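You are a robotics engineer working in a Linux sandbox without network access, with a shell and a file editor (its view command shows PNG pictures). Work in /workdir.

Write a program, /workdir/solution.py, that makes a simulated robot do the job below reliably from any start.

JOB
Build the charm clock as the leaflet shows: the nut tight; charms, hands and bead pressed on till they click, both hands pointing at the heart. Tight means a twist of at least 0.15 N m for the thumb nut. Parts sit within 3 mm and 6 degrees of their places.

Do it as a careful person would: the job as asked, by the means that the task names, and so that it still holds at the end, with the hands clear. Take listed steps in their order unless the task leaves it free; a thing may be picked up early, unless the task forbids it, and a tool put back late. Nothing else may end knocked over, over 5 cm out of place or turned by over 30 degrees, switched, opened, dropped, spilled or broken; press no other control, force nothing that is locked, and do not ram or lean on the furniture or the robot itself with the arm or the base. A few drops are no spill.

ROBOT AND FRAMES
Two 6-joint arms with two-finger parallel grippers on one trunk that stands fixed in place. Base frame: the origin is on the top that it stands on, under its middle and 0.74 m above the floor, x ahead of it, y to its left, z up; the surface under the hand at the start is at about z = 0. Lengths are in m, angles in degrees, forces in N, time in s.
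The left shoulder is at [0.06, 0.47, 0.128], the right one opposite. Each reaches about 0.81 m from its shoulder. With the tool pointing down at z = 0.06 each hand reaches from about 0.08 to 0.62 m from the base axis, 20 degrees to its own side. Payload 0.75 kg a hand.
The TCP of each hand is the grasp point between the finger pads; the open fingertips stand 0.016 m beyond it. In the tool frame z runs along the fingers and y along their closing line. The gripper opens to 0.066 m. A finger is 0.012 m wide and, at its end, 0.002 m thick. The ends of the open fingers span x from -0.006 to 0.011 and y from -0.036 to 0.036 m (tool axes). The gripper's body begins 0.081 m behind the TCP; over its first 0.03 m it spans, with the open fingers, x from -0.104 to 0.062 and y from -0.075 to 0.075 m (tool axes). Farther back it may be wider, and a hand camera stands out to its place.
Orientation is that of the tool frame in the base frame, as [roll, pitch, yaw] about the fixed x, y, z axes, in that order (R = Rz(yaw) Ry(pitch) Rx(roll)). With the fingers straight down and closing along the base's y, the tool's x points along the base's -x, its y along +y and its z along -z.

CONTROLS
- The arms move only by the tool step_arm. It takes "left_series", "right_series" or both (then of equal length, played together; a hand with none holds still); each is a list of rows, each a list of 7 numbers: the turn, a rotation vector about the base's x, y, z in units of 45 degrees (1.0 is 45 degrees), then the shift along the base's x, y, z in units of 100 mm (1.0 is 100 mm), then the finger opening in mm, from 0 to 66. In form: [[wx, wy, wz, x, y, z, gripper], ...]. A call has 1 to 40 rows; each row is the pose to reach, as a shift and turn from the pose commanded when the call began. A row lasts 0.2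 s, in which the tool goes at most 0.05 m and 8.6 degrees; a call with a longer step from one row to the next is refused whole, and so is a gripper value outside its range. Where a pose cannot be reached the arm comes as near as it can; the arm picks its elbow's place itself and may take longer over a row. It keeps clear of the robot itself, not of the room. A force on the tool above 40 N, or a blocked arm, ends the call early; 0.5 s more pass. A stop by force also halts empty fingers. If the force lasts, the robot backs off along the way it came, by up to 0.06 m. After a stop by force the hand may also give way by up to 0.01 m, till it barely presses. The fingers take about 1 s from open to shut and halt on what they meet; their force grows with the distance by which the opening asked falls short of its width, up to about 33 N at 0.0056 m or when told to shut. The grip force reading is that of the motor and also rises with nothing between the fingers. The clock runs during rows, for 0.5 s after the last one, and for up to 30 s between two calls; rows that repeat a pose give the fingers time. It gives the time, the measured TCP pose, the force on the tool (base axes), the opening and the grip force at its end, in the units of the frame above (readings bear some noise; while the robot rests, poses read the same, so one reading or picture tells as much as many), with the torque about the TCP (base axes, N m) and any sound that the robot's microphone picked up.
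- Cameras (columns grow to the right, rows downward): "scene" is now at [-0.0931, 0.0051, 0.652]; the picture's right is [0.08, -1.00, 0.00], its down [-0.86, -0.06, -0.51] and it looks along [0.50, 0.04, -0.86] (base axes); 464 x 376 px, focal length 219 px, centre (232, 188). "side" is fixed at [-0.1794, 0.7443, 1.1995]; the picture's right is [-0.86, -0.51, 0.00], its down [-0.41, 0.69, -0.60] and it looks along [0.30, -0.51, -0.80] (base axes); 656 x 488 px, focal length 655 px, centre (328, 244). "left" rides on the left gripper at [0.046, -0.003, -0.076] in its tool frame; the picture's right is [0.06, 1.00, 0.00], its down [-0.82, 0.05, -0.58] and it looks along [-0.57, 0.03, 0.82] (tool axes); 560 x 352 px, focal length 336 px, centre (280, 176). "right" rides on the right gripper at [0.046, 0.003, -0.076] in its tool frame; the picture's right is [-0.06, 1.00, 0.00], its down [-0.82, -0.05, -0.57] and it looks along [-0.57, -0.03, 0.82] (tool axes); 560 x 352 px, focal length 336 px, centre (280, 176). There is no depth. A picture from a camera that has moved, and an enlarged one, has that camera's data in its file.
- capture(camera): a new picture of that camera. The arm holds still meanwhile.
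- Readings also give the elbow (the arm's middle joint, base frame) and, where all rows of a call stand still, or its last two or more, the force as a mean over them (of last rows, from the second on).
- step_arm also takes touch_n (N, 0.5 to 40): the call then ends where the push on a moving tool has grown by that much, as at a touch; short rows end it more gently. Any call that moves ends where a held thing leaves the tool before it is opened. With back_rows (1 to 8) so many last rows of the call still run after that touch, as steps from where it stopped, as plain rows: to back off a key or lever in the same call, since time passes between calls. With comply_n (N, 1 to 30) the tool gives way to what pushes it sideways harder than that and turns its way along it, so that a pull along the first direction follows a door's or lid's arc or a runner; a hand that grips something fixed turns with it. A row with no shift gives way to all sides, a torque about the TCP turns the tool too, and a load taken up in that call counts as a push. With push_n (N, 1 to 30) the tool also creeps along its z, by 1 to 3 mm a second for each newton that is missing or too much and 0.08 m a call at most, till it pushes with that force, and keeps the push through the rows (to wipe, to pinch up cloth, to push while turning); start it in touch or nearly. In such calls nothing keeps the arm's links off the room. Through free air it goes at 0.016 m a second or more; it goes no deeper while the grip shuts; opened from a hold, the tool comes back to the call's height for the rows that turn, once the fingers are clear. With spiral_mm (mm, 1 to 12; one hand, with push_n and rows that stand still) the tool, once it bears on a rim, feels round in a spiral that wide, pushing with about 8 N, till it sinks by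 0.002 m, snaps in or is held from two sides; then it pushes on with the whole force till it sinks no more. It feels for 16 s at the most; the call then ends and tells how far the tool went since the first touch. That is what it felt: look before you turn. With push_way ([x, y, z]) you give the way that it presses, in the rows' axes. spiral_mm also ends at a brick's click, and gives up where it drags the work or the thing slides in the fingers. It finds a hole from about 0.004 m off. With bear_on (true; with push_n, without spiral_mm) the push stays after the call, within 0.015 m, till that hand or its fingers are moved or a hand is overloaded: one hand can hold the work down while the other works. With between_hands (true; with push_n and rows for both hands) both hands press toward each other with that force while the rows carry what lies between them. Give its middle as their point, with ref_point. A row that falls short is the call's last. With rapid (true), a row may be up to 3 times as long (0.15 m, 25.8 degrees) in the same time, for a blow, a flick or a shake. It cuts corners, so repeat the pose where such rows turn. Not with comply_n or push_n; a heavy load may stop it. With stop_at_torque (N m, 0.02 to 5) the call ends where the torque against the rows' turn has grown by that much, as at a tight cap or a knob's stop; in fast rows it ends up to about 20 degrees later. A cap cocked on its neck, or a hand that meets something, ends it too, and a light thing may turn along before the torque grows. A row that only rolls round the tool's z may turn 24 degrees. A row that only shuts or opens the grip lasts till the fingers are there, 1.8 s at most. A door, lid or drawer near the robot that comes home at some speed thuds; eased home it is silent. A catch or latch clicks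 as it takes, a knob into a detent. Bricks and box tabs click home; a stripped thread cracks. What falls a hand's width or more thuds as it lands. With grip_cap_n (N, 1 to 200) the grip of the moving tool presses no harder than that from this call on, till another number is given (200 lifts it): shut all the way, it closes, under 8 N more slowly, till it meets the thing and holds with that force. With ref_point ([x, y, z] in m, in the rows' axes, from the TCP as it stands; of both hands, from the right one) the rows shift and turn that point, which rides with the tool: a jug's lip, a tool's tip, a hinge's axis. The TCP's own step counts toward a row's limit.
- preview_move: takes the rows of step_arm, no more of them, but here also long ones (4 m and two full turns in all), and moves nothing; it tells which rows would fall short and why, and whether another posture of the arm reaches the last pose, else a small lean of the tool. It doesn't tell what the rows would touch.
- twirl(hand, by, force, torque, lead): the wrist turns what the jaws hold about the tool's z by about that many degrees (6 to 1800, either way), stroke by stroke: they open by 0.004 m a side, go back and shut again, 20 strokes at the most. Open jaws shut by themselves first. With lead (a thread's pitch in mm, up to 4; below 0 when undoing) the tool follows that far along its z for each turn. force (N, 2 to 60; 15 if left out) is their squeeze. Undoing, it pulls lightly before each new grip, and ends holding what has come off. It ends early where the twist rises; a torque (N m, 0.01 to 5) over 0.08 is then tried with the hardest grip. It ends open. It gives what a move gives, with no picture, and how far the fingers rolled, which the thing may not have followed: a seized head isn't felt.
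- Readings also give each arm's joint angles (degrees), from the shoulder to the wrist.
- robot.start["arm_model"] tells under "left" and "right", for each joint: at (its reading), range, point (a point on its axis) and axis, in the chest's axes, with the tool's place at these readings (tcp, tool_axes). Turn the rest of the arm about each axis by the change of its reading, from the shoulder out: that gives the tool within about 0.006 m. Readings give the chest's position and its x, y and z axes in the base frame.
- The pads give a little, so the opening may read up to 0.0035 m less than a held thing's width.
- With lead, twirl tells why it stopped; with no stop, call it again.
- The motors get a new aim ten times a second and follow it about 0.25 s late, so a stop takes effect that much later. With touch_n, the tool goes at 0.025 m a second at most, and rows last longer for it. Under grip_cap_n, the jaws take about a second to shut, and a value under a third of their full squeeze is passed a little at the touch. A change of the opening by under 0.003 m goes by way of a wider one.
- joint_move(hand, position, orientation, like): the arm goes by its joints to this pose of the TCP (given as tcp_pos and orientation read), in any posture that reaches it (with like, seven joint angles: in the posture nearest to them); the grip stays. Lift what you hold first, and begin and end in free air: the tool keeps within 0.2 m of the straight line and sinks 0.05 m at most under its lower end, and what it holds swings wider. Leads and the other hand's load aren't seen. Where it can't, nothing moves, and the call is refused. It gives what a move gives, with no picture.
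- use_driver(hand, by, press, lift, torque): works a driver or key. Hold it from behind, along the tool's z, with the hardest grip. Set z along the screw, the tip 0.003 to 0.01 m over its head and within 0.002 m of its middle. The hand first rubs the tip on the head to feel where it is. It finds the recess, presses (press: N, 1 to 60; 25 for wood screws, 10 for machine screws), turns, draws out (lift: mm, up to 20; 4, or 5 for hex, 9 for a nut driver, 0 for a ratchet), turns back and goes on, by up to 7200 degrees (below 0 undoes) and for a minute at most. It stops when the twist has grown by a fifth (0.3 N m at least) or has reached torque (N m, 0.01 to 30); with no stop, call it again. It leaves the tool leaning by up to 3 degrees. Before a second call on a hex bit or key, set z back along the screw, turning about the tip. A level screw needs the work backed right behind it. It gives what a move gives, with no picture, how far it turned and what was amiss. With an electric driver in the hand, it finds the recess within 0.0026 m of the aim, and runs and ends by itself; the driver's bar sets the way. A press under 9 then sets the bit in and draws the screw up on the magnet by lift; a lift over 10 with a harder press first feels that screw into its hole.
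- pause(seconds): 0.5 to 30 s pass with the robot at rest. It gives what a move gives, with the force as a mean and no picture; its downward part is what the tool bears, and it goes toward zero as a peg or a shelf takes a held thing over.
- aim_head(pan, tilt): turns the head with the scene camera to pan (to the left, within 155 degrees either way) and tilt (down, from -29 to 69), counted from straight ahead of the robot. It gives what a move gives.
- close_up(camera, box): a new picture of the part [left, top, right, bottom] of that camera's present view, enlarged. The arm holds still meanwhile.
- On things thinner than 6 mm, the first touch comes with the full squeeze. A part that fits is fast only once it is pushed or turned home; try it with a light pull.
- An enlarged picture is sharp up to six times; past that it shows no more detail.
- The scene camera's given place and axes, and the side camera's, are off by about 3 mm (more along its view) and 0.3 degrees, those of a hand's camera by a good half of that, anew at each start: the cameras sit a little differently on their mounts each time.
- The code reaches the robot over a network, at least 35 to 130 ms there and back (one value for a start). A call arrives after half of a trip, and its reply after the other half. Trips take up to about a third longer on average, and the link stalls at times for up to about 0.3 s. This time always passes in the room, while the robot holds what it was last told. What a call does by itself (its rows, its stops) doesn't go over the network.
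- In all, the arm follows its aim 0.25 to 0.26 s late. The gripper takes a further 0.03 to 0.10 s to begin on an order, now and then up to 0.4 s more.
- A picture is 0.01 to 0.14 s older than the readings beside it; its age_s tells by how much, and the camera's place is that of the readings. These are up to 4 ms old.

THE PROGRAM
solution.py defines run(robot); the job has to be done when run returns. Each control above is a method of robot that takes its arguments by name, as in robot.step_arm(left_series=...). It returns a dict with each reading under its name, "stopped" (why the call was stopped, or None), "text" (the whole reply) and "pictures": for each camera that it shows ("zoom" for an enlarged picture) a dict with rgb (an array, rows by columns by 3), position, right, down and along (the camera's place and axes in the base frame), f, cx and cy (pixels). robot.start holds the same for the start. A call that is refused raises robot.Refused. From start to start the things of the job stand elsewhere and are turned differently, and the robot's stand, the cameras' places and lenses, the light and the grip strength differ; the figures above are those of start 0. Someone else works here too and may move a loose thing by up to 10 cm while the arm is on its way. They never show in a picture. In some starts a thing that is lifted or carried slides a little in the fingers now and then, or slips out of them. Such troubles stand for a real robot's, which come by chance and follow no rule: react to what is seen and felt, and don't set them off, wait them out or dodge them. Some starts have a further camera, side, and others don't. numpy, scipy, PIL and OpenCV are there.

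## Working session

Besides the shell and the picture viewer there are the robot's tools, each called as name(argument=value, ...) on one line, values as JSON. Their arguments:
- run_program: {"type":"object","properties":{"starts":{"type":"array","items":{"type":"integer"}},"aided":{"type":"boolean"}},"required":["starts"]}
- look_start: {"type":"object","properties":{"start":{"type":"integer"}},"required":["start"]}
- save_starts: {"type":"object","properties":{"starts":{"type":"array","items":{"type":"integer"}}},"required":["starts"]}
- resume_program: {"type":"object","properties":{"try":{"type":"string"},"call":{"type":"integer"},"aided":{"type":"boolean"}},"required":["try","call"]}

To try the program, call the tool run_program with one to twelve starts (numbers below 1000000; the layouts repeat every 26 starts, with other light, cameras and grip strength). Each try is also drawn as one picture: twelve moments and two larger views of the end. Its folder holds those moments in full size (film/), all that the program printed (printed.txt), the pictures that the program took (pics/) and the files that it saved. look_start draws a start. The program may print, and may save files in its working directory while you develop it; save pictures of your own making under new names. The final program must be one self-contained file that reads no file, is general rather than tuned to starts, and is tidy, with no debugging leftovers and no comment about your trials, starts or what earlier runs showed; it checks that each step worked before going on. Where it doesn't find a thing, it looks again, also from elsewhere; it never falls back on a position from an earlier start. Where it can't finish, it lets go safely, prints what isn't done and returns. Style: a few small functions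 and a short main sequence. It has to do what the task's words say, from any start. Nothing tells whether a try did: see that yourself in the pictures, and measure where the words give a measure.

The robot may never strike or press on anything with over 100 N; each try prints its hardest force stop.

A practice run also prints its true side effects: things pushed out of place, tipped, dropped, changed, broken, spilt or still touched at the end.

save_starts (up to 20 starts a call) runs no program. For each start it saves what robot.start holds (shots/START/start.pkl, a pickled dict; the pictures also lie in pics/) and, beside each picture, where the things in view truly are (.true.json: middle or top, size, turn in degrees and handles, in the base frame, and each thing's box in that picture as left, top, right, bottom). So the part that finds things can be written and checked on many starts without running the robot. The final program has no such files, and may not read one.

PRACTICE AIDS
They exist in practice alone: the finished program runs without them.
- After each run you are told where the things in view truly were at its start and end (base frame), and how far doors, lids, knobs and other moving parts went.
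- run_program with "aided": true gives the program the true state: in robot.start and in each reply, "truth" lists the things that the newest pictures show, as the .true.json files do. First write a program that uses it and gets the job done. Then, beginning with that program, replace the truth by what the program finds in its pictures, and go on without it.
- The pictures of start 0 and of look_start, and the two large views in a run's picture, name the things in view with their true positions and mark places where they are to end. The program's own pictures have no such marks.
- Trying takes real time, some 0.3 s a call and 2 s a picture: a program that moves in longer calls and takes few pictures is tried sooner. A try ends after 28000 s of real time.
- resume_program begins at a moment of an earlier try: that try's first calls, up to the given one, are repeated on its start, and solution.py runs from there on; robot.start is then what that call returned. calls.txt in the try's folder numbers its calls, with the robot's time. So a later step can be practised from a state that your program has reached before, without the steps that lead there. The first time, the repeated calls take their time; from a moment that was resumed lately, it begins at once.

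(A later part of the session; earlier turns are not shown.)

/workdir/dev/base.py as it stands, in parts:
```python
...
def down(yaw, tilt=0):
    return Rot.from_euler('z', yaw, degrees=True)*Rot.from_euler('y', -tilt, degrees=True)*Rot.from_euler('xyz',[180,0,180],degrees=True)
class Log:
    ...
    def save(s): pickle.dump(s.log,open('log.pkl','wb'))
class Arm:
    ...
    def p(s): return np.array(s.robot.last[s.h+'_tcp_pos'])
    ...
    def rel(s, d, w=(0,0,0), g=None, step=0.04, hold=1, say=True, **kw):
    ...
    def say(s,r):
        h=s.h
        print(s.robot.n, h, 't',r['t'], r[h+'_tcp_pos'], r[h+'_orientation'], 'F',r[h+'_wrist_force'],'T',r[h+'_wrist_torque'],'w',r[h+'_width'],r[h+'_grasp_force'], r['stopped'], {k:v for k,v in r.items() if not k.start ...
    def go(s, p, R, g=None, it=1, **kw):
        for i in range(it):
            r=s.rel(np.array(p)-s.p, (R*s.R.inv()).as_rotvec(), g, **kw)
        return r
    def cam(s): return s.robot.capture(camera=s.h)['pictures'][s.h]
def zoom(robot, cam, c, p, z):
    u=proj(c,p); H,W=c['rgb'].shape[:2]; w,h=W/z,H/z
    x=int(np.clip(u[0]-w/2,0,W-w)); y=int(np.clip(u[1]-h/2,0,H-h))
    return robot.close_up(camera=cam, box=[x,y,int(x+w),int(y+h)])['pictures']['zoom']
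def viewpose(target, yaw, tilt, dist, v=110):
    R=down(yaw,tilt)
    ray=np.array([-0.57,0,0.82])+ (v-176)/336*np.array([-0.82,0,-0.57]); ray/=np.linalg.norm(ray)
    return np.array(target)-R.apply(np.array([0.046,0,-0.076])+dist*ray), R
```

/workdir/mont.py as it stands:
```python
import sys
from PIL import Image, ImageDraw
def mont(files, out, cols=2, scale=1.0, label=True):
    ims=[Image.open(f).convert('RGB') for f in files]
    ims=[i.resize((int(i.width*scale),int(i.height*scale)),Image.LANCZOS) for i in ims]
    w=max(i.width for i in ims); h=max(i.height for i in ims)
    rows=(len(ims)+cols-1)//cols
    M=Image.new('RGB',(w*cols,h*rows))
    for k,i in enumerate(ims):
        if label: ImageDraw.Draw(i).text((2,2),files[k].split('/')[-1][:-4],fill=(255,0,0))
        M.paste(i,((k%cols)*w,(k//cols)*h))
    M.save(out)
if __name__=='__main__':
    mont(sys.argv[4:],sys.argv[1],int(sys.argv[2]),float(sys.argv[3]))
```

```bash
cd /workdir; D=$(ls -d runs/* | tail -1); ls $D; cut -c1-150 $D/printed.txt | head -24; python3 mont.py /tmp/m.png 3 0.9 $(ls $D/pics/*zoom.png)
```

```text
calls.txt
film
film.png
log.pkl
pics
printed.txt
solution.py
/workdir/runs/006_start0 True 2
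1 right t 1.6 [0.2973, -0.4502, 0.2021] [180.0, -0.3, -179.9] F [3.5, -0.3, 1.3] T [-0.03, 0.08, 0.01] w 0.066 0.0 None {}
2 left t 4.1 [0.3017, 0.4009, 0.2043] [-179.4, -0.1, -180.0] F [1.4, -0.9, 1.2] T [0.03, -0.03, 0.03] w 0.0661 0.0 None {}
3 left t 5.3 [0.3458, 0.3985, 0.203] [-179.6, -0.3, 179.8] F [-2.0, 0.2, -0.4] T [-0.03, 0.13, 0.0] w 0.0661 0.1 None {}
4 left t 6.2 [0.3513, 0.3991, 0.2049] [-179.8, 0.1, -180.0] F [-2.4, -0.3, -1.0] T [-0.03, 0.06, 0.0] w 0.0661 0.1 None {}
7 left t 7.8 [0.4444, 0.4007, 0.2176] [179.5, -24.6, -179.6] F [-4.2, 0.9, -0.9] T [0.02, -0.12, 0.04] w 0.0661 0.1 None {}
8 left t 8.8 [0.4444, 0.3996, 0.2178] [179.8, -24.7, -179.8] F [-0.6, -0.2, -0.2] T [0.01, -0.08, 0.0] w 0.0661 0.0 None {}
11 left t 11.0 [0.3125, 0.4004, 0.1235] [179.7, 24.2, 179.7] F [2.2, -1.0, 1.3] T [0.02, 0.13, 0.07] w 0.0661 0.1 None {}
12 left t 12.0 [0.3118, 0.3981, 0.1215] [179.9, 25.2, 179.8] F [1.9, -0.1, 0.9] T [0.02, 0.1, 0.02] w 0.0661 0.1 None {}
15 left t 14.6 [0.3902, 0.339, 0.1851] [179.6, 0.9, -120.3] F [-2.4, 1.2, -1.1] T [0.01, -0.13, 0.0] w 0.0661 0.1 None {}
16 left t 15.6 [0.3921, 0.3413, 0.1856] [179.8, -0.1, -119.7] F [-3.4, 0.9, -0.5] T [0.06, -0.05, 0.0] w 0.0661 0.0 None {}
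19 left t 19.6 [0.3962, 0.4554, 0.1843] [-177.9, -0.6, 120.2] F [1.0, 0.3, -1.4] T [-0.04, -0.14, -0.03] w 0.0661 0.0 None {}
20 left t 20.6 [0.392, 0.4566, 0.1863] [-179.7, 0.2, 119.9] F [3.3, 1.1, 1.7] T [0.0, 0.09, 0.01] w 0.0661 0.1 None {}
23 left t 23.0 [0.4571, 0.4567, 0.1868] [179.3, 0.9, 59.9] F [-3.1, 0.3, -1.1] T [0.04, -0.09, 0.0] w 0.0661 0.1 None {}
24 left t 23.9 [0.4596, 0.4577, 0.1867] [-179.9, 0.3, 60.0] F [-3.2, 0.2, -0.9] T [-0.02, -0.12, -0.01] w 0.0661 0.1 None {}
27 left t 25.9 [0.5458, 0.4652, 0.1407] [179.8, 25.1, 30.7] F [-7.2, -0.4, -0.9] T [0.04, -0.09, 0.03] w 0.0661 0.0 None {}
28 left t 26.8 [0.545, 0.4666, 0.1392] [179.9, 25.1, 29.6] F [3.5, -0.2, 1.5] T [0.01, -0.01, 0.0] w 0.0661 0.1 None {}
31 left t 29.3 [0.425, 0.5164, 0.123] [-178.6, 24.4, 90.0] F [3.7, 1.2, 0.3] T [0.01, 0.07, -0.03] w 0.0661 0.0 None {}
32 left t 30.2 [0.4259, 0.5134, 0.1212] [-179.6, 25.0, 90.6] F [3.5, 1.8, 0.1] T [0.0, 0.1, -0.07] w 0.0661 0.1 None {}
35 left t 33.5 [0.3877, 0.3995, 0.1161] [178.1, -1.0, 179.1] F [-3.0, 0.4, -1.7] T [-0.06, -0.1, 0.02] w 0.0661 0.1 None {}
36 left t 34.4 [0.3917, 0.3978, 0.1148] [179.7, -0.3, -179.9] F [-1.1, -0.3, 0.8] T [0.03, 0.1, 0.01] w 0.0661 0.1 None {}
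40 left t 35.9 [0.3046, 0.3506, 0.1017] [179.8, -0.2, 179.9] F [3.4, -0.8, 0.9] T [0.06, 0.1, -0.05] w 0.0661 0.0 None {}
41 left t 36.9 [0.2997, 0.349, 0.1] [179.8, -0.2, 180.0] F [3.0, -0.6, 0.6] T [0.1, 0.15, -0.02] w 0.0661 0.0 None {}
42 left t 37.7 [0.2996, 0.3491, 0.1] [179.8, -0.2, 180.0] F [3.5, -1.3, 0.2] T [0.09, 0.07, -0.02] w 0.0661 0.0 None {}
```

View /tmp/m.png

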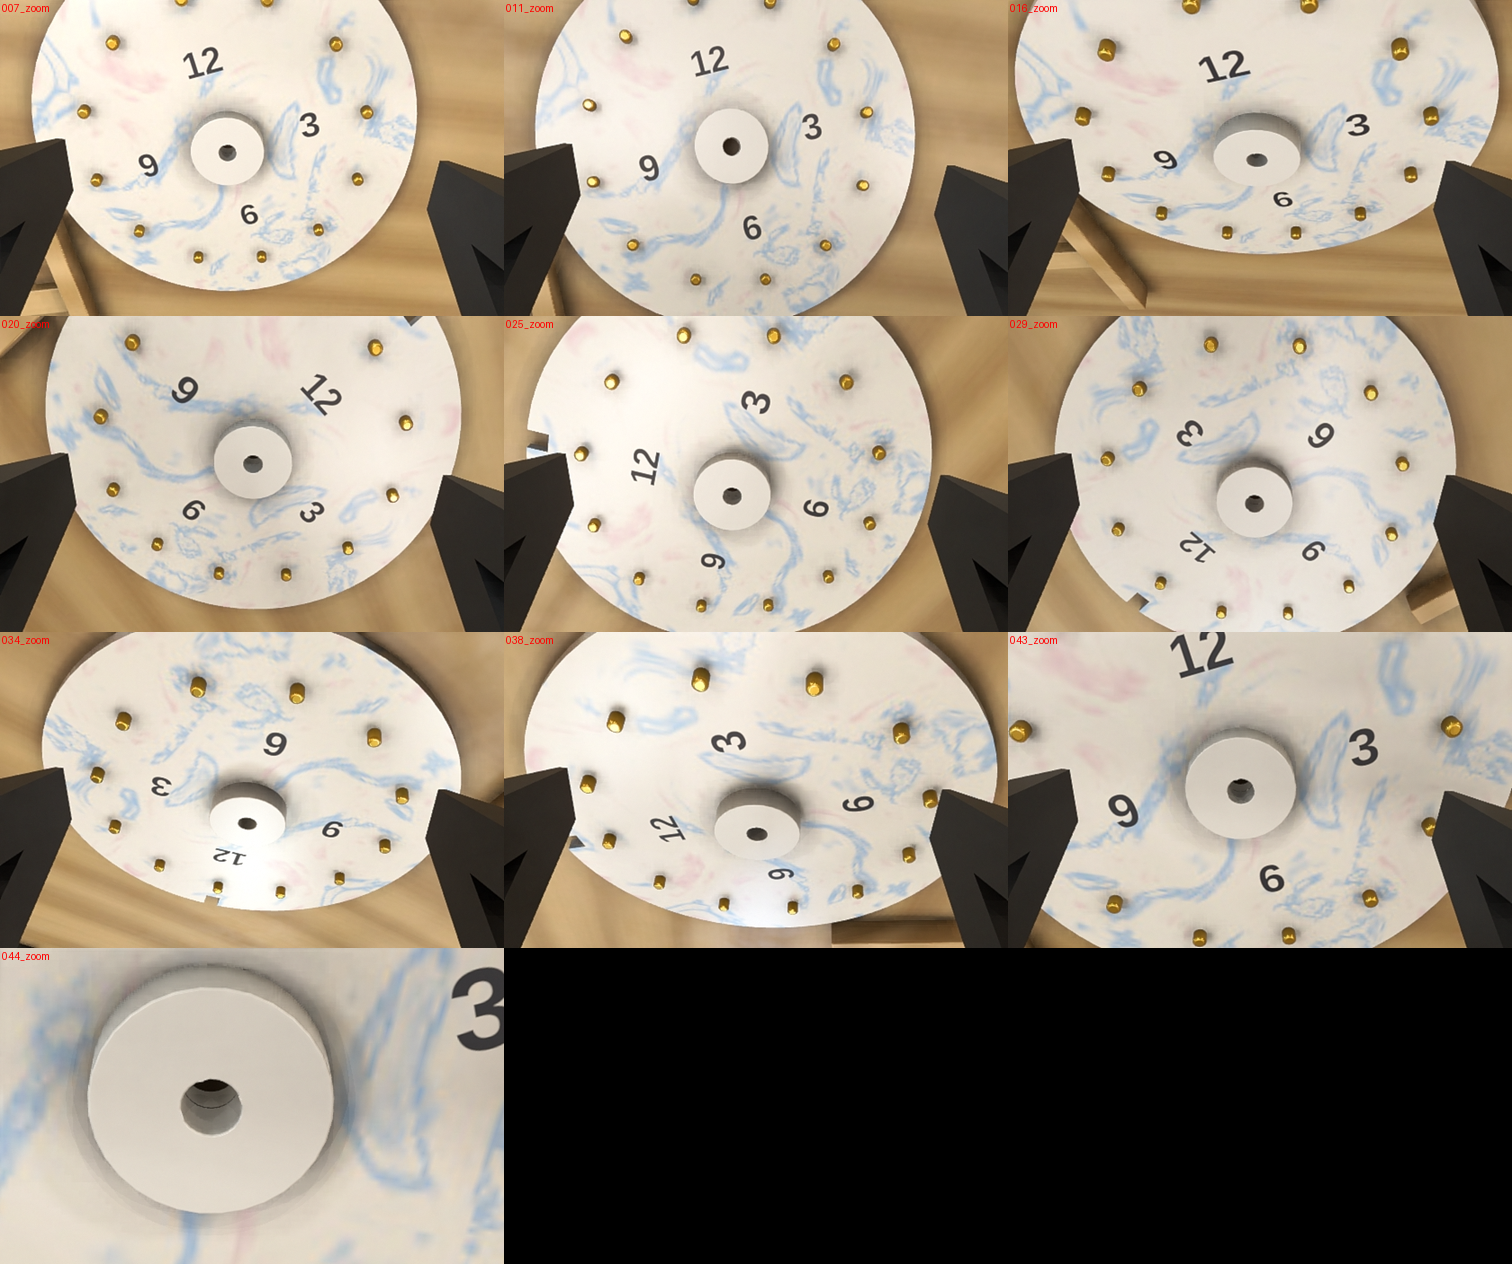

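```bash
cd /workdir; cat > dev/an.py <<'EOF'
import pickle,json,glob,numpy as np,cv2,os
from PIL import Image, ImageDraw
from scipy.spatial.transform import Rotation as Rot
from scipy.optimize import least_squares
np.set_printoptions(precision=4, suppress=True, linewidth=170)
def last(k=-1): return sorted(glob.glob('/workdir/runs/*'))[k]
def loadpic(f):
    c={k:(np.array(v) if isinstance(v,list) else v) for k,v in json.load(open(f[:-4]+'.json')).items()}
    c['rgb']=np.array(Image.open(f).convert('RGB')); return c
def pics(D, kinds=('capture','close_up')):
    log=pickle.load(open(D+'/log.pkl','rb'))
    fs=[f for f in sorted(glob.glob(D+'/pics/*.png')) if not os.path.basename(f).startswith('000')]
    es=[e for e in log if e[1] in ('capture','close_up')]
    assert len(fs)==len(es),(len(fs),len(es))
    out=[]
    for f,e in zip(fs,es):
        c=loadpic(f); c['cam']=e[2]['camera']; c['state']=e[4]; c['file']=f; c['kind']=e[1]; c['truth']=e[3].get('truth'); c['n']=e[0]; out.append(c)
    return out
def camR(c):
    M=np.stack([c['right'],c['down'],c['along']],1); return Rot.from_matrix(M).as_matrix()
def pr(c,P,R=None,t=None):
    R=camR(c) if R is None else R; t=c['position'] if t is None else t
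    d=(np.asarray(P)-t)@R
    return np.stack([c['cx']+c['f']*d[...,0]/d[...,2],c['cy']+c['f']*d[...,1]/d[...,2]],-1)
EOF
cat > /tmp/a.py <<'EOF'
import sys; sys.path.insert(0,'/workdir/dev')
from an import *
D='/workdir/runs/006_start0'
log=pickle.load(open(D+'/log.pkl','rb'))
P=np.array([e[3]['left_tcp_pos']+e[3]['left_orientation'][:2] for e in log[40:]])
P[:,3]=P[:,3]%360-180
P[:,:3]=(P[:,:3]-P[0,:3])*1000
for k in range(9): print('xyz'[k//3],'+-+'[k%3],' | '.join('%.1f %.1f %.1f'%tuple(p[:3]) for p in P[1+6*k:7+6*k]))
ps=[c for c in pics(D) if c['kind']=='capture']
for c in ps:
    hsv=cv2.cvtColor(c['rgb'],cv2.COLOR_RGB2HSV)
    white=((hsv[...,1]<60)&(hsv[...,2]>150)).astype(np.uint8)
    cs,_=cv2.findContours(white,cv2.RETR_EXTERNAL,cv2.CHAIN_APPROX_NONE); m=np.zeros_like(white); cv2.drawContours(m,[max(cs,key=cv2.contourArea)],-1,1,-1)
    r=c['rgb'].astype(float)
    peg=((r[...,2]<0.6*r[...,0])&(m>0)).astype(np.uint8)
    n,l,st,ce=cv2.connectedComponentsWithStats(peg)
    ce=ce[1:][st[1:,4]>10]
    R0=camR(c)
    ang=np.radians(109+90+30*np.arange(12)); 
    best=None
    for rad in (0.075,):
        M=np.stack([0.426+rad*np.cos(ang),0.399+rad*np.sin(ang),0.009+0*ang],1)
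        u=pr(c,M); off=np.zeros(2)
        for it in range(5):
            j=np.argmin(np.linalg.norm(ce[:,None]-u[None]-off,axis=2),1); off=np.median(ce-u[j],0)
        f=lambda x:(pr(c,M[j],Rot.from_rotvec(x[:3]).as_matrix()@R0,c['position']+x[3:])-ce).ravel()
        s=least_squares(f,np.zeros(6),loss='soft_l1',f_scale=0.3)
        tcp=np.array(c['state']['left_tcp_pos']); dt=Rot.from_rotvec(s.x[:3]).apply(tcp-c['position'])+c['position']+s.x[3:]-tcp
        print(len(ce),'rot',np.degrees(s.x[:3]).round(1),'cam',(s.x[3:]*1000).round(1),'tcp',(dt*1000).round(1),'rms %.2f'%s.fun.std(),c['state']['left_joint angles'])
EOF
python3 /tmp/a.py
```

```text
x + -0.1 0.1 0.0 | 0.3 -0.2 0.0 | 0.3 -0.1 0.0 | 1.4 0.7 0.0 | 2.0 1.6 -0.5 | 2.3 1.5 -1.2
x - 2.4 1.4 -1.2 | 2.5 1.4 -1.1 | 2.4 1.3 -1.1 | 2.4 1.3 -1.2 | 0.5 0.9 -2.6 | -0.2 1.2 -1.9
x + -0.2 1.3 -2.0 | -0.2 1.3 -2.0 | 0.0 1.6 -1.9 | 0.1 1.7 -1.9 | 1.0 2.1 -2.2 | 1.5 2.1 -2.5
y + 1.7 2.1 -2.4 | 2.2 2.8 -2.3 | 2.5 3.2 -2.3 | 3.2 4.4 -2.1 | 3.9 5.3 -2.0 | 4.0 6.2 -2.0
y - 4.1 6.2 -2.0 | 4.1 6.2 -1.9 | 3.8 5.1 -1.9 | 3.6 4.2 -1.8 | 3.1 2.6 -1.5 | 2.7 2.0 -1.7
y + 2.7 1.8 -1.6 | 2.7 1.8 -1.6 | 3.2 2.7 -1.3 | 4.1 4.5 -1.5 | 4.5 5.6 -1.5 | 4.5 5.8 -1.5
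z + 4.5 5.9 -1.4 | 4.0 6.2 -1.0 | 4.2 7.1 -1.1 | 4.2 7.2 -1.0 | 3.6 7.7 -0.8 | 2.7 7.8 0.2
z - 2.8 7.7 0.4 | 2.8 7.4 0.5 | 3.2 6.9 0.6 | 3.6 6.6 0.5 | 4.6 6.3 0.5 | 4.7 6.2 -0.4
z + 4.6 6.2 -0.5 | 4.6 6.3 -0.4 | 4.0 6.7 -0.2 | 4.0 6.8 -0.1 | 2.7 6.9 0.0 | 2.3 7.4 0.7
12 rot [ 2.4 -1.8  1.5] cam [-2.1 -0.4 -0.1] tcp [0.1 4.  1.6] rms 0.11 [13.6, -11.0, 0.0, 106.6, 0.1, 84.3, 13.6]
12 rot [ 2.7 -1.7  1.7] cam [-2.9  0.3  1. ] tcp [-0.5  4.8  1.6] rms 17.30 [8.6, 23.4, 0.0, 62.9, 3.9, 118.2, 9.8]
12 rot [ 0.6 -1.8  0.3] cam [-0.8 -0.1  0.7] tcp [0.7 0.7 3.1] rms 0.10 [23.3, -29.3, 0.0, 142.1, -13.8, 44.7, 30.9]
10 rot [ 2.5 -0.8  1.5] cam [ 2.9 -4.5  0.3] tcp [ 2.9 -0.7  2.5] rms 0.32 [21.1, 0.1, 0.0, 98.2, 0.1, 82.0, 81.4]
12 rot [ 3.1 -0.   1.5] cam [ 4.1 -2.7  6.1] tcp [5.1 2.1 4.1] rms 0.30 [2.1, -4.4, 0.0, 103.2, 0.3, 81.4, -58.1]
12 rot [ 1.6 -1.2  1.4] cam [-0.   1.7  2.7] tcp [2.5 3.3 1.2] rms 0.23 [1.7, 8.3, 0.0, 87.4, 0.2, 84.5, -118.4]
12 rot [3.6 0.2 2. ] cam [ 2.5 -3.4  0.7] tcp [ 3.7 -2.4 -1.6] rms 0.11 [-4.0, 47.6, 0.0, 35.9, 12.1, 118.8, -150.6]
11 rot [2.6 1.5 0.9] cam [ 0.  -0.1  1. ] tcp [-0.2  2.3 -2.4] rms 0.33 [-19.2, 9.7, 0.0, 102.1, 23.9, 78.1, -115.8]
6 rot [ 2.2 -1.6  0.7] cam [-1.3 -0.5 -1.1] tcp [0.8 3.1 0.4] rms 0.09 [12.4, 0.6, 0.0, 111.5, -0.3, 68.4, 12.6]
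```

```bash
cd /workdir; cat >> dev/base.py <<'EOF'
J6=[0,1,3,4,5,6]
class Kin:
    def __init__(s, start, h):
        m=start['arm_model'][h]; o=np.array(start['chest position'])
        s.q0=np.radians(np.array(m['at'])[J6]); s.pt=np.array(m['point'])[J6]+o
        s.ax=np.array(m['axis'])[J6]; s.ax/=np.linalg.norm(s.ax,axis=1)[:,None]
        s.p0=np.array(m['tcp'])+o; s.R0=Rot.from_matrix(np.array(m['tool_axes']).T).as_matrix()
        s.lim=np.radians(np.array(m['range'])[J6])
    def fk(s,q):
        R=np.eye(3); t=np.zeros(3); A=[];P=[]
        for i in range(6):
            A.append(R@s.ax[i]); P.append(R@s.pt[i]+t)
            Q=Rot.from_rotvec(s.ax[i]*(q[i]-s.q0[i])).as_matrix()
            t=t+R@(s.pt[i]-Q@s.pt[i]); R=R@Q
        p=R@s.p0+t; A=np.array(A);P=np.array(P)
        return p,R@s.R0,np.vstack([np.cross(A,p-P).T,A.T])
    def ik(s,p,R,q):
        q=np.array(q,float)
        for i in range(30):
            p1,R1,J=s.fk(q); e=np.r_[p-p1,Rot.from_matrix(R@R1.T).as_rotvec()]
            if np.abs(e).max()<1e-6: break
            q+=np.clip(np.linalg.solve(J.T@J+1e-6*np.eye(6),J.T@e),-.3,.3)
        return q
EOF
cat > dev/e2.py <<'EOF'
from base import *
def run(robot):
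    robot=Log(robot)
    R=Arm(robot,'right'); L=Arm(robot,'left'); K=Kin(robot.start,'right')
    L.go([0.3,0.45,0.2], down(0),say=False)
    out=[]
    for p,yaw,tilt in [([0.30,-0.35,0.06],20,0),([0.34,0.0,0.11],55,25),([0.34,0.0,0.11],25,0)]:
        R.go(p, down(yaw,tilt),say=False)
        q=np.radians(np.array(robot.last['right_joint angles'])[J6])
        J=K.fk(q)[2]
        amp=np.radians([0.8,1.2,1.2,1.5,1.5,2.0])
        seq=[0.5,1,0.8,0.6,0.4,0.2,0,-.2,-.4,-.6,-.8,-1,-.8,-.6,-.4,-.2,0,.2,.4,.6,.8,1,0]
        cur=0
        rec=[]
        for a in seq:
            tw=J@(amp*(a-cur)); cur=a
            r=R.rel(tw[:3],tw[3:],say=False,hold=1)
            rec.append((a,r))
        # dither tests
        for rep in range(3):
          for n,h in ((8,1),(16,1),(8,2)):
            tw=J@(amp*np.random.uniform(-1,1,6)*2)
            row=lambda t:list(np.degrees(t[3:])/45)+list(t[:3]*10)+[66]
            rows=[row(tw)]*2
            for k in range(n): rows+=[row(J@amp*(1-k/n)*(-1)**k)]*h
            rows+=[row(np.zeros(6))]
            r=robot.step_arm(right_series=rows)
            rec.append(((n,h),r))
        out.append((q,amp,[(a,{k:v for k,v in r.items() if k!='pictures'}) for a,r in rec]))
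    pickle.dump((out,K),open('out.pkl','wb'))
    robot.save()
EOF
cat > use.sh <<'EOF'
#!/bin/bash
echo "import sys; sys.path.insert(0,'/workdir/dev')" > /workdir/solution.py; cat /workdir/dev/$1.py >> /workdir/solution.py; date
EOF
chmod +x use.sh; ./use.sh e2
```

```text
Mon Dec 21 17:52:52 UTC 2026
```

run_program(starts=[0])

```text
start 0: the program crashed; ended at 27 s after 26 calls; force stops 0; side effects: none; picture: runs/007_start0/film.png
truly, at the start (base frame, m): clock case middle [0.332, 0.007, 0.037], turned -88.0 degrees; clock dial middle [0.426, 0.399, 0.008], turned 109.0 degrees; thumb nut middle [0.11, 0.134, 0.005], turned 129.0 degrees; flower charm middle [0.274, -0.132, 0.006], turned -31.0 degrees; star charm middle [0.235, -0.249, 0.006], turned 113.0 degrees; flower charm middle [0.163, -0.308, 0.006], turned -154.0 degrees; heart charm middle [0.281, -0.312, 0.006], turned -57.0 degrees; flower charm middle [0.284, -0.19, 0.006], turned -45.0 degrees; flower charm middle [0.288, -0.255, 0.006], turned -20.0 degrees; star charm middle [0.364, -0.326, 0.006], turned 6.0 degrees; flower charm middle [0.29, -0.405, 0.006], turned 88.0 degrees; flower charm middle [0.344, -0.188, 0.006], turned -57.0 degrees; star charm middle [0.449, -0.269, 0.006], turned -176.0 degrees; flower charm middle [0.461, -0.342, 0.006], turned -176.0 degrees; flower charm middle [0.525, -0.309, 0.006], turned 111.0 degrees; hour hand middle [0.168, 0.091, 0.005], turned 10.0 degrees
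truly, at the end (base frame, m): clock case middle [0.332, 0.007, 0.037], turned -88.0 degrees; clock dial middle [0.426, 0.399, 0.008], turned 109.0 degrees; thumb nut middle [0.11, 0.134, 0.005], turned 129.0 degrees; flower charm middle [0.274, -0.132, 0.006], turned -31.0 degrees; star charm middle [0.235, -0.249, 0.006], turned 113.0 degrees; flower charm middle [0.163, -0.308, 0.006], turned -154.0 degrees; heart charm middle [0.281, -0.312, 0.006], turned -57.0 degrees; flower charm middle [0.284, -0.19, 0.006], turned -45.0 degrees; flower charm middle [0.288, -0.255, 0.006], turned -20.0 degrees; star charm middle [0.364, -0.326, 0.006], turned 6.0 degrees; flower charm middle [0.219, -0.35, 0.006], turned 96.0 degrees; flower charm middle [0.344, -0.188, 0.006], turned -57.0 degrees; star charm middle [0.449, -0.269, 0.006], turned -176.0 degrees; flower charm middle [0.461, -0.342, 0.006], turned -176.0 degrees; flower charm middle [0.525, -0.309, 0.006], turned 111.0 degrees; hour hand middle [0.168, 0.091, 0.005], turned 10.0 degrees
Traceback (most recent call last):
  File "solution.py", line 28, in run
    r=robot.step_arm(right_series=rows)
  File "/workdir/dev/base.py", line 17, in f
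    r=getattr(s.robot,name)(**kw)
Refused: row 3 steps farther than a row can; nothing moved
```

```bash
cd /workdir; cat > /tmp/a.py <<'EOF'
import sys; sys.path.insert(0,'/workdir/dev')
from an import *
from base import *
out,K=pickle.load(open(last()+'/out.pkl','rb'))
np.set_printoptions(precision=2)
for q,amp,rec in out:
    print('q',np.degrees(q))
    Q=np.array([K.ik(np.array(r['right_tcp_pos']),Rot.from_euler('xyz',r['right_orientation'],degrees=True).as_matrix(),q) for a,r in rec])
    print('ik-read',np.degrees(Q[0])-np.array(rec[0][1]['right_joint angles'])[J6])
    A=np.array([a for a,r in rec[:23]])
    lag=np.degrees(Q[:23]-A[:,None]*amp); mid=(lag[11]+lag[21])/2
    print('deadband',(lag[11]-lag[21])/2, (lag[10]-lag[20])/2,(lag[9]-lag[19])/2)
    print(np.c_[A,np.degrees(Q[:23])-mid][1:12])
    for a,r in rec[23:]: print(a,r['right_tcp_pos'],r['right_orientation'])
EOF
python3 /tmp/a.py
```

```text
Traceback (most recent call last):
  File "/tmp/a.py", line 4, in <module>
    out,K=pickle.load(open(last()+'/out.pkl','rb'))
                      ~~~~^^^^^^^^^^^^^^^^^^^^^^^^
FileNotFoundError: [Errno 2] No such file or directory: '/workdir/runs/007_start0/out.pkl'
```

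```bash
cd /workdir; sed -i 's/np.random.uniform(-1,1,6)\*2/np.random.uniform(-1,1,6)/; s/amp=np.radians(\[0.8,1.2,1.2,1.5,1.5,2.0\])/amp=np.radians([0.8,1.0,-1.2,1.5,1.5,2.0])/' dev/e2.py; ./use.sh e2
```

```text
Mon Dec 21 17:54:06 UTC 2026
```

run_program(starts=[0])

```text
start 0: the program ran to its end; ended at 177 s after 100 calls; force stops 0; side effects: none; picture: runs/008_start0/film.png
truly, at the start (base frame, m): clock case middle [0.332, 0.007, 0.037], turned -88.0 degrees; clock dial middle [0.426, 0.399, 0.008], turned 109.0 degrees; thumb nut middle [0.11, 0.134, 0.005], turned 129.0 degrees; flower charm middle [0.274, -0.132, 0.006], turned -31.0 degrees; star charm middle [0.235, -0.249, 0.006], turned 113.0 degrees; flower charm middle [0.163, -0.308, 0.006], turned -154.0 degrees; heart charm middle [0.281, -0.312, 0.006], turned -57.0 degrees; flower charm middle [0.284, -0.19, 0.006], turned -45.0 degrees; flower charm middle [0.288, -0.255, 0.006], turned -20.0 degrees; star charm middle [0.364, -0.326, 0.006], turned 6.0 degrees; flower charm middle [0.29, -0.405, 0.006], turned 88.0 degrees; flower charm middle [0.344, -0.188, 0.006], turned -57.0 degrees; star charm middle [0.449, -0.269, 0.006], turned -176.0 degrees; flower charm middle [0.461, -0.342, 0.006], turned -176.0 degrees; flower charm middle [0.525, -0.309, 0.006], turned 111.0 degrees; hour hand middle [0.168, 0.091, 0.005], turned 10.0 degrees
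truly, at the end (base frame, m): clock case middle [0.332, 0.007, 0.037], turned -88.0 degrees; clock dial middle [0.426, 0.399, 0.008], turned 109.0 degrees; thumb nut middle [0.11, 0.134, 0.005], turned 129.0 degrees; flower charm middle [0.274, -0.132, 0.006], turned -31.0 degrees; star charm middle [0.235, -0.249, 0.006], turned 113.0 degrees; flower charm middle [0.163, -0.308, 0.006], turned -154.0 degrees; heart charm middle [0.281, -0.312, 0.006], turned -57.0 degrees; flower charm middle [0.284, -0.19, 0.006], turned -45.0 degrees; flower charm middle [0.288, -0.255, 0.006], turned -20.0 degrees; star charm middle [0.364, -0.326, 0.006], turned 6.0 degrees; flower charm middle [0.29, -0.405, 0.006], turned 88.0 degrees; flower charm middle [0.344, -0.188, 0.006], turned -57.0 degrees; star charm middle [0.449, -0.269, 0.006], turned -176.0 degrees; flower charm middle [0.461, -0.342, 0.006], turned -176.0 degrees; flower charm middle [0.525, -0.309, 0.006], turned 111.0 degrees; hour hand middle [0.168, 0.091, 0.005], turned 10.0 degrees
```

```bash
cd /workdir; python3 /tmp/a.py
```

```text
q [ 25.9  -7.7 132.7   0.4  54.6   6.1]
ik-read [-0.02  0.02 -0.   -0.04  0.04 -0.01]
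deadband [ 0.27  0.4  -0.24  0.13  0.12  0.3 ] [ 0.2   0.48 -0.31  0.31  0.15  0.17] [ 0.14  0.42 -0.29  0.38  0.    0.05]
[[ 1.    0.6   0.59 -0.37  1.37  0.7   1.96]
 [ 0.8   0.5   0.73 -0.44  1.49  0.74  1.19]
 [ 0.6   0.32  0.64 -0.39  1.06  0.42  0.85]
 [ 0.4   0.16  0.72 -0.43  1.05  0.39  0.19]
 [ 0.2   0.16  0.67 -0.45  0.52  0.21  0.48]
 [ 0.   -0.21  0.38 -0.08  0.56 -0.46 -0.41]
 [-0.2  -0.17  0.37 -0.1   0.19 -0.4  -0.66]
 [-0.4  -0.15  0.04  0.28 -0.33 -0.71 -0.63]
 [-0.6  -0.54 -0.3   0.77 -0.24 -1.16 -1.58]
 [-0.8  -0.55 -0.49  0.88 -0.74 -1.25 -1.59]
 [-1.   -0.53 -0.6   0.96 -1.37 -1.38 -1.7 ]]
(8, 1) [0.2972, -0.3509, 0.0607] [179.7, -0.1, -159.7]
(16, 1) [0.2966, -0.3503, 0.0615] [179.7, 0.1, -160.1]
(8, 2) [0.2965, -0.3508, 0.0612] [179.8, 0.0, -159.9]
(8, 1) [0.298, -0.3498, 0.0615] [179.6, 0.3, -160.2]
(16, 1) [0.297, -0.3513, 0.0605] [179.6, -0.1, -160.1]
(8, 2) [0.2969, -0.352, 0.0602] [179.6, -0.2, -159.8]
(8, 1) [0.2966, -0.3517, 0.0601] [179.6, -0.3, -160.0]
(16, 1) [0.297, -0.3511, 0.0611] [179.7, -0.1, -160.0]
(8, 2) [0.2962, -0.3514, 0.0613] [179.6, 0.1, -159.8]
q [59.8 23.8 84.1 -2.7 47.8  6.3]
ik-read [ 0.01 -0.03  0.05 -0.01 -0.01  0.01]
deadband [ 0.09  0.81 -0.37  0.36  0.19 -0.32] [ 0.07  0.9  -0.48  0.4   0.34 -0.32] [ 0.13  0.73 -0.45  0.13  0.26  0.13]
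[[ 1.    0.73  0.04 -0.29  1.12  0.91  2.36]
 [ 0.8   0.72  0.12 -0.42  0.93  1.2   2.2 ]
 [ 0.6   0.62  0.11 -0.59  0.85  1.21  1.42]
 [ 0.4   0.56  0.06 -0.52  0.6   0.83  0.97]
 [ 0.2   0.39  0.12 -0.58  0.12  0.57  0.67]
 [ 0.    0.39  0.1  -0.53 -0.01  0.56  0.77]
 [-0.2   0.01  0.07 -0.11 -0.09  0.27 -0.15]
 [-0.4  -0.23  0.06  0.12 -0.46 -0.23 -0.94]
 [-0.6  -0.26  0.06  0.09 -0.65 -0.19 -0.93]
 [-0.8  -0.45  0.02  0.54 -0.87 -0.71 -1.57]
 [-1.   -0.71 -0.19  0.83 -1.14 -1.31 -2.32]]
(8, 1) [0.3425, 0.0002, 0.0993] [-179.8, 24.2, -124.8]
(16, 1) [0.3421, -0.0019, 0.0972] [179.9, 23.9, -125.2]
(8, 2) [0.341, -0.0035, 0.0937] [-179.9, 23.4, -125.0]
(8, 1) [0.3419, -0.0037, 0.0954] [-179.7, 23.4, -125.3]
(16, 1) [0.3432, -0.0017, 0.0987] [-179.8, 24.1, -125.1]
(8, 2) [0.342, -0.0021, 0.098] [180.0, 23.9, -125.0]
(8, 1) [0.3419, -0.0012, 0.099] [-179.9, 24.2, -125.0]
(16, 1) [0.3415, -0.001, 0.1] [-179.9, 24.1, -125.0]
(8, 2) [0.3413, -0.0012, 0.1002] [-179.8, 24.1, -125.0]
q [59.5 42.4 46.5 -1.  90.5 34.3]
ik-read [-0.    0.03 -0.17 -0.02  0.15  0.05]
deadband [ 0.16  0.93 -0.52  0.25  0.38  0.32] [ 0.06  0.87 -0.58  0.44  0.33  0.03] [ 0.13  0.76 -1.09  0.25  0.87  0.14]
[[ 1.    0.77  0.09 -0.9   1.26  1.31  2.12]
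 [ 0.8   0.74  0.24 -1.2   1.25  1.47  1.68]
 [ 0.6   0.6   0.39 -1.43  1.25  1.55  1.44]
 [ 0.4   0.62  0.35 -1.13  0.71  1.05  1.35]
 [ 0.2   0.36  0.38 -0.04  0.56 -0.08  0.59]
 [ 0.    0.18  0.38 -0.35  0.28  0.18  0.41]
 [-0.2  -0.04  0.3  -0.44  0.08  0.22 -0.31]
 [-0.4  -0.16  0.3  -0.81 -0.28  0.24 -0.54]
 [-0.6  -0.4   0.29 -0.79 -0.51  0.25 -0.78]
 [-0.8  -0.52  0.03  0.53 -0.73 -1.16 -1.47]
 [-1.   -0.64 -0.07  0.68 -1.25 -1.12 -1.68]]
(8, 1) [0.3409, 0.0013, 0.109] [-179.1, 0.1, -155.1]
(16, 1) [0.3417, 0.0008, 0.1084] [-179.0, 0.2, -155.3]
(8, 2) [0.3394, 0.0018, 0.1056] [-178.9, 0.0, -154.9]
(8, 1) [0.3407, -0.0001, 0.1053] [-178.9, -0.2, -155.2]
(16, 1) [0.3417, 0.0007, 0.1094] [-179.2, 0.1, -155.3]
(8, 2) [0.341, 0.0013, 0.108] [-179.0, 0.2, -155.3]
(8, 1) [0.3409, 0.0008, 0.1059] [-178.9, 0.1, -155.0]
(16, 1) [0.3409, 0.0005, 0.1063] [-179.0, 0.1, -155.2]
(8, 2) [0.3419, 0.0015, 0.1092] [-179.3, 0.4, -155.3]
```

```bash
cd /workdir; cat > /tmp/a.py <<'EOF'
import sys; sys.path.insert(0,'/workdir/dev')
from an import *
def bp(c,u,v,z):
    d=camR(c)@[(u-c['cx'])/c['f'],(v-c['cy'])/c['f'],1]; return c['position']+d*(z-c['position'][2])/d[2]
c=loadpic('runs/004_start0/pics/007_zoom.png'); print(bp(c,398,8,0.006), bp(c,113,352,0.008),bp(c,208,28,0.036))
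c=loadpic('runs/004_start0/pics/000_side.png'); print(bp(c,318,357,0.006),bp(c,298,384,0.002))
EOF
python3 /tmp/a.py
cat > dev/e3.py <<'EOF'
from base import *
def run(robot):
    robot=Log(robot)
    R=Arm(robot,'right'); L=Arm(robot,'left')
    L.go([0.3,0.45,0.2], down(0),say=False)
    def look(A,t,yaw,tilt,dist,z,v=80):
        A.go(*viewpose(t,yaw,tilt,dist,v),say=False)
        c=A.cam()
        zoom(robot,A.h,c,t,z)
    for t,yaw in [([0.461,-0.342,0.006],0),([0.449,-0.269,0.006],20),([0.281,-0.312,0.006],40),([0.469,-0.155,0.006],40)]:
        look(R,t,yaw,-20,0.17,3.5)
        look(R,t,yaw,45,0.2,4)
    look(R,[0.332,0.007,0.05],60,-20,0.25,3)
    look(R,[0.332,0.007,0.05],60,55,0.25,3)
    R.go([0.3,-0.3,0.2],down(0),say=False)
    for t,yaw,z in [([0.168,0.091,0.005],-60,2.5),([0.11,0.134,0.005],-80,3.5),([0.13,0.26,0.005],-60,2)]:
        look(L,t,yaw,-20,0.17,z)
        look(L,t,yaw,40,0.18,z)
    L.go([0.3,0.25,0.2],down(0),say=False)
    look(L,[0.332,0.007,0.03],-60,-10,0.3,1.5,110)
    look(L,[0.332,0.007,0.03],-60,35,0.3,1.5,110)
    robot.save()
EOF
./use.sh e3
```

```text
[ 0.473 -0.144  0.006] [0.1733 0.0707 0.008 ] [0.4268 0.0074 0.036 ]
[0.1461 0.2358 0.006 ] [0.1506 0.3043 0.002 ]
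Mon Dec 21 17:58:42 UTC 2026
```

```bash
cd /workdir; sed -i 's/\[0.469,-0.155,0.006\]/[0.473,-0.144,0.006]/; s/\[0.13,0.26,0.005\]/[0.148,0.265,0.005]/' dev/e3.py; ./use.sh e3
```

```text
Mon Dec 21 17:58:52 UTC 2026
```

run_program(starts=[0])

```text
start 0: the program ran to its end; ended at 52 s after 57 calls; force stops 0; side effects: none; picture: runs/009_start0/film.png
truly, at the start (base frame, m): clock case middle [0.332, 0.007, 0.037], turned -88.0 degrees; clock dial middle [0.426, 0.399, 0.008], turned 109.0 degrees; thumb nut middle [0.11, 0.134, 0.005], turned 129.0 degrees; flower charm middle [0.274, -0.132, 0.006], turned -31.0 degrees; star charm middle [0.235, -0.249, 0.006], turned 113.0 degrees; flower charm middle [0.163, -0.308, 0.006], turned -154.0 degrees; heart charm middle [0.281, -0.312, 0.006], turned -57.0 degrees; flower charm middle [0.284, -0.19, 0.006], turned -45.0 degrees; flower charm middle [0.288, -0.255, 0.006], turned -20.0 degrees; star charm middle [0.364, -0.326, 0.006], turned 6.0 degrees; flower charm middle [0.29, -0.405, 0.006], turned 88.0 degrees; flower charm middle [0.344, -0.188, 0.006], turned -57.0 degrees; star charm middle [0.449, -0.269, 0.006], turned -176.0 degrees; flower charm middle [0.461, -0.342, 0.006], turned -176.0 degrees; flower charm middle [0.525, -0.309, 0.006], turned 111.0 degrees; hour hand middle [0.168, 0.091, 0.005], turned 10.0 degrees
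truly, at the end (base frame, m): clock case middle [0.332, 0.007, 0.037], turned -88.0 degrees; clock dial middle [0.426, 0.399, 0.008], turned 109.0 degrees; thumb nut middle [0.11, 0.134, 0.005], turned 129.0 degrees; flower charm middle [0.274, -0.132, 0.006], turned -31.0 degrees; star charm middle [0.235, -0.249, 0.006], turned 113.0 degrees; flower charm middle [0.163, -0.308, 0.006], turned -154.0 degrees; heart charm middle [0.281, -0.312, 0.006], turned -57.0 degrees; flower charm middle [0.284, -0.19, 0.006], turned -45.0 degrees; flower charm middle [0.288, -0.255, 0.006], turned -20.0 degrees; star charm middle [0.364, -0.326, 0.006], turned 6.0 degrees; flower charm middle [0.29, -0.405, 0.006], turned 88.0 degrees; flower charm middle [0.344, -0.188, 0.006], turned -57.0 degrees; star charm middle [0.449, -0.269, 0.006], turned -176.0 degrees; flower charm middle [0.461, -0.342, 0.006], turned -176.0 degrees; flower charm middle [0.525, -0.309, 0.006], turned 111.0 degrees; hour hand middle [0.168, 0.091, 0.005], turned 10.0 degrees
```

```bash
cd /workdir; D=$(ls -d runs/* | tail -1); python3 mont.py /tmp/m.png 3 0.9 $(ls $D/pics/*zoom.png | head -9);  python3 mont.py /tmp/m2.png 3 0.9 $(ls $D/pics/*zoom.png | tail -n +10)
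```

```text
(no output)
```

View /tmp/m.png

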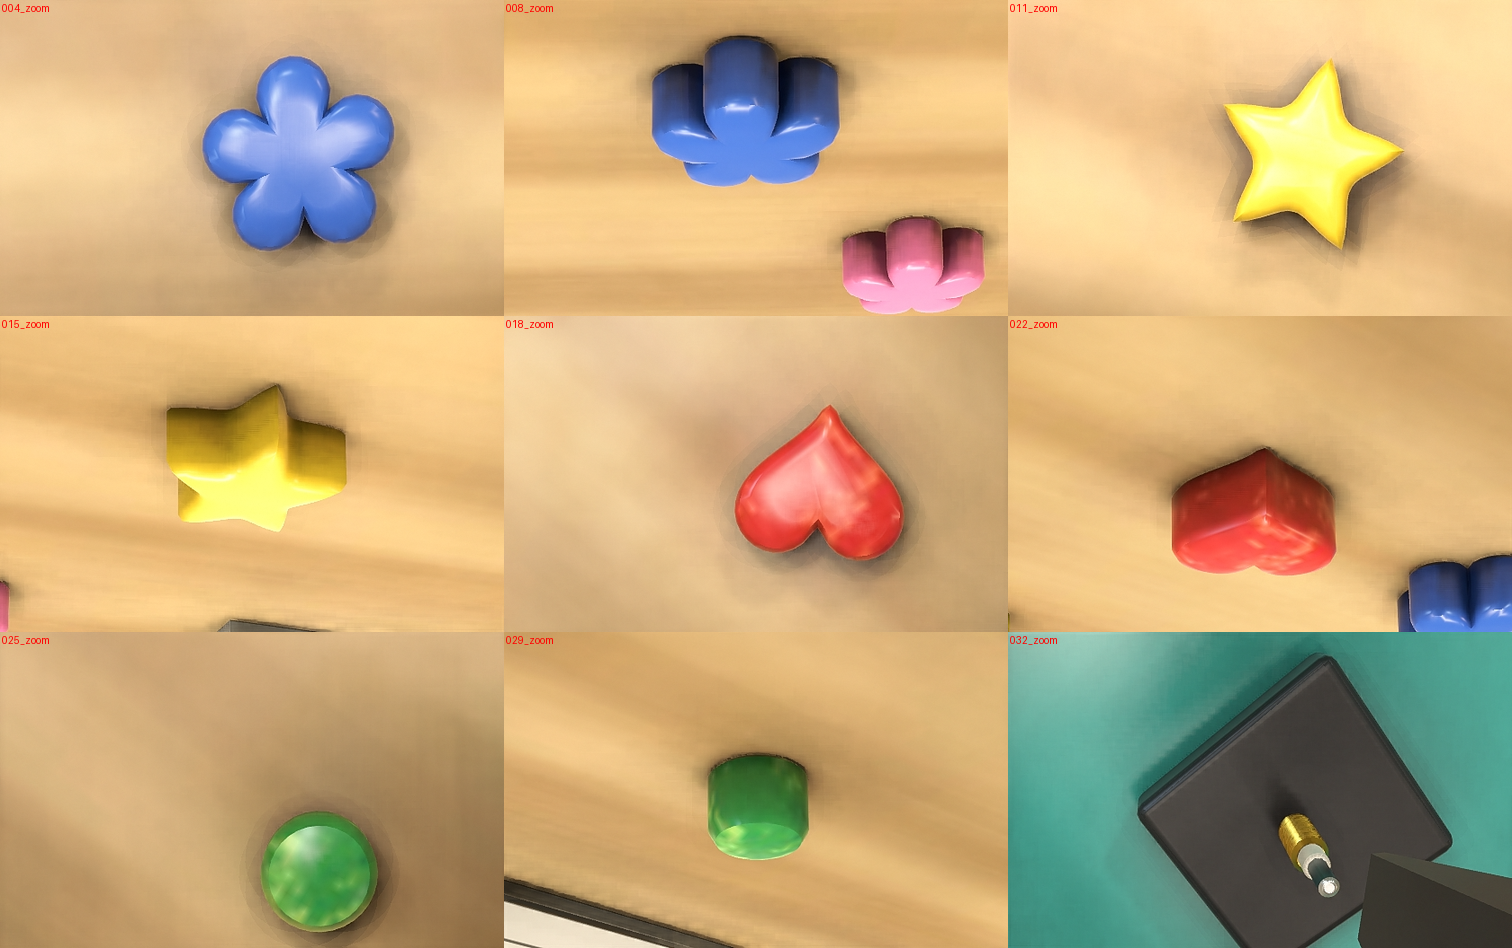

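View /tmp/m2.png

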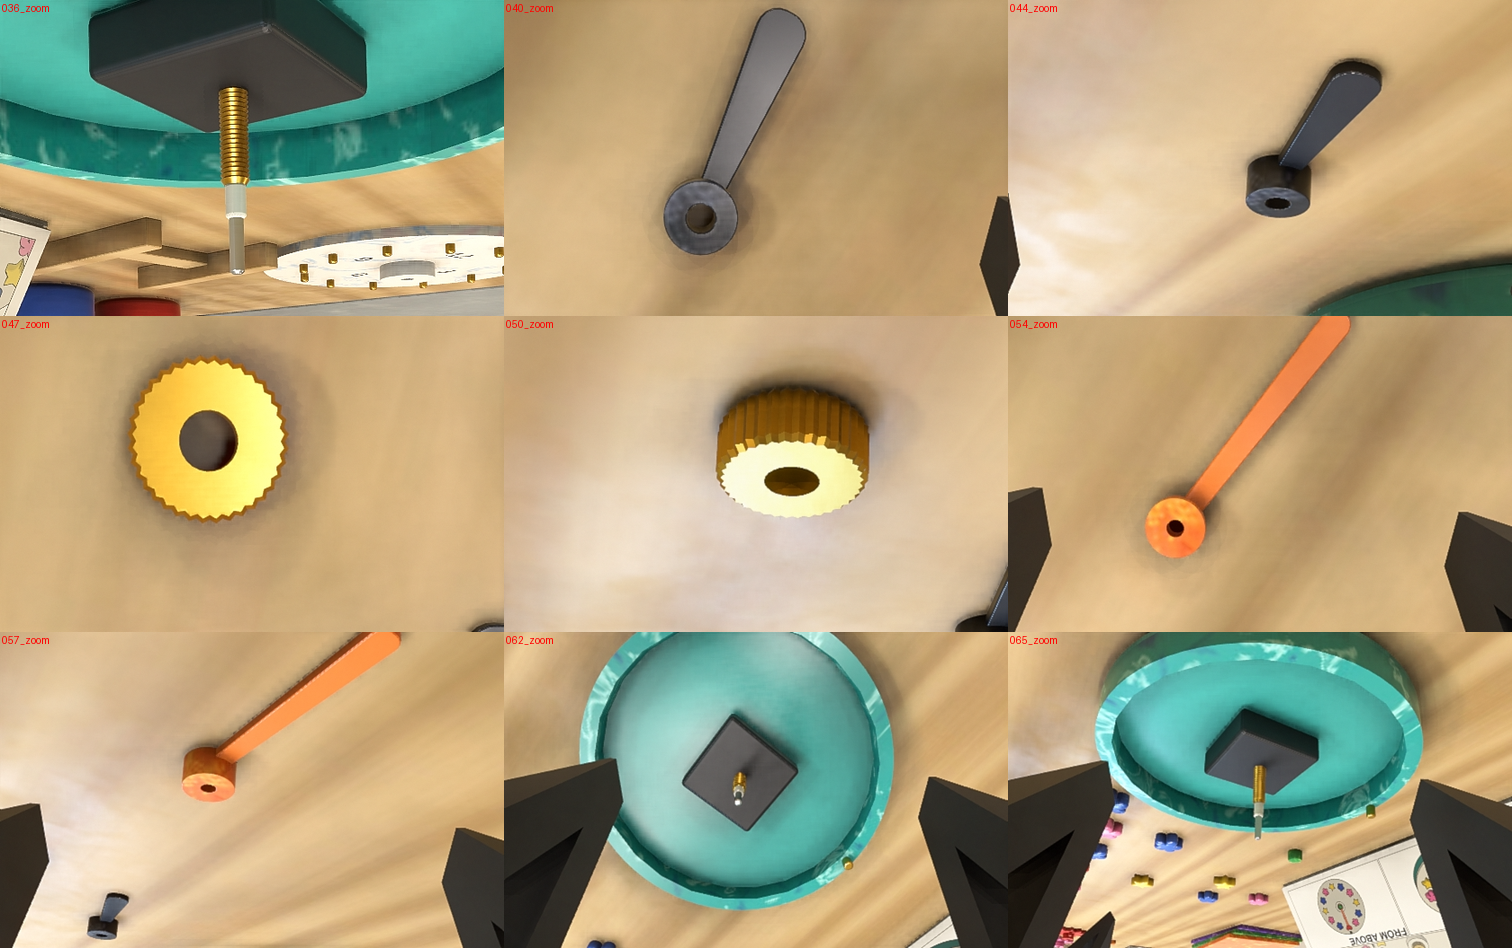

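```bash
cd /workdir; cat >> dev/base.py <<'EOF'
def tofile():
    sys.stdout=open('out.txt','w',buffering=1)
def truth(robot,name,near=None,cam='side'):
    T=robot.capture(camera=cam)['truth']
    T=[t for t in T if t['name']==name]
    if near is not None: T.sort(key=lambda t:np.linalg.norm(np.array(t['centre'][:2])-near[:2]))
    print('   truth',T[0] if T else None)
    return T[0] if T else None
def wrap(a,m=360): return (a+m/2)%m-m/2
EOF
cat > dev/e4.py <<'EOF'
from base import *
def run(robot):
    tofile(); robot=Log(robot)
    R=Arm(robot,'right'); L=Arm(robot,'left')
    R.go([0.3,-0.4,0.2], down(0),say=False)
    L.go([0.426,0.399,0.1], down(90),g=52)
    L.go([0.426,0.399,0.045], down(90),it=2)
    for i in range(3): L.say(robot.pause(seconds=0.5))
    L.cam()
    r=L.rel([0,0,-0.035],step=0.004,touch_n=4); print(r['text'])
    L.say(robot.pause(seconds=0.5))
    L.cam()
    L.rel([0,0,0.002])
    r=L.rel([0,0,0],g=0); L.cam()
    L.rel([0,0,0.09],step=0.01)
    t=truth(robot,'clock dial',cam='left')
    L.go([0.332,0.1,0.13],down(-10))
    t=truth(robot,'clock dial',cam='left')
    y=-10+wrap(-88-t['yaw']); print(y)
    L.go([0.332,0.007,0.12],down(y))
    for z in (0.085,0.08):
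        t=truth(robot,'clock dial',cam='left')
        L.rel(np.array([0.332,0.007,z+0.008])-t['centre'],[0,0,np.radians(wrap(-88-t['yaw']))])
    t=truth(robot,'clock dial',cam='left')
    robot.capture(camera='side')
    robot.save()
EOF
./use.sh e4
```

```text
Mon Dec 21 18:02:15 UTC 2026
```

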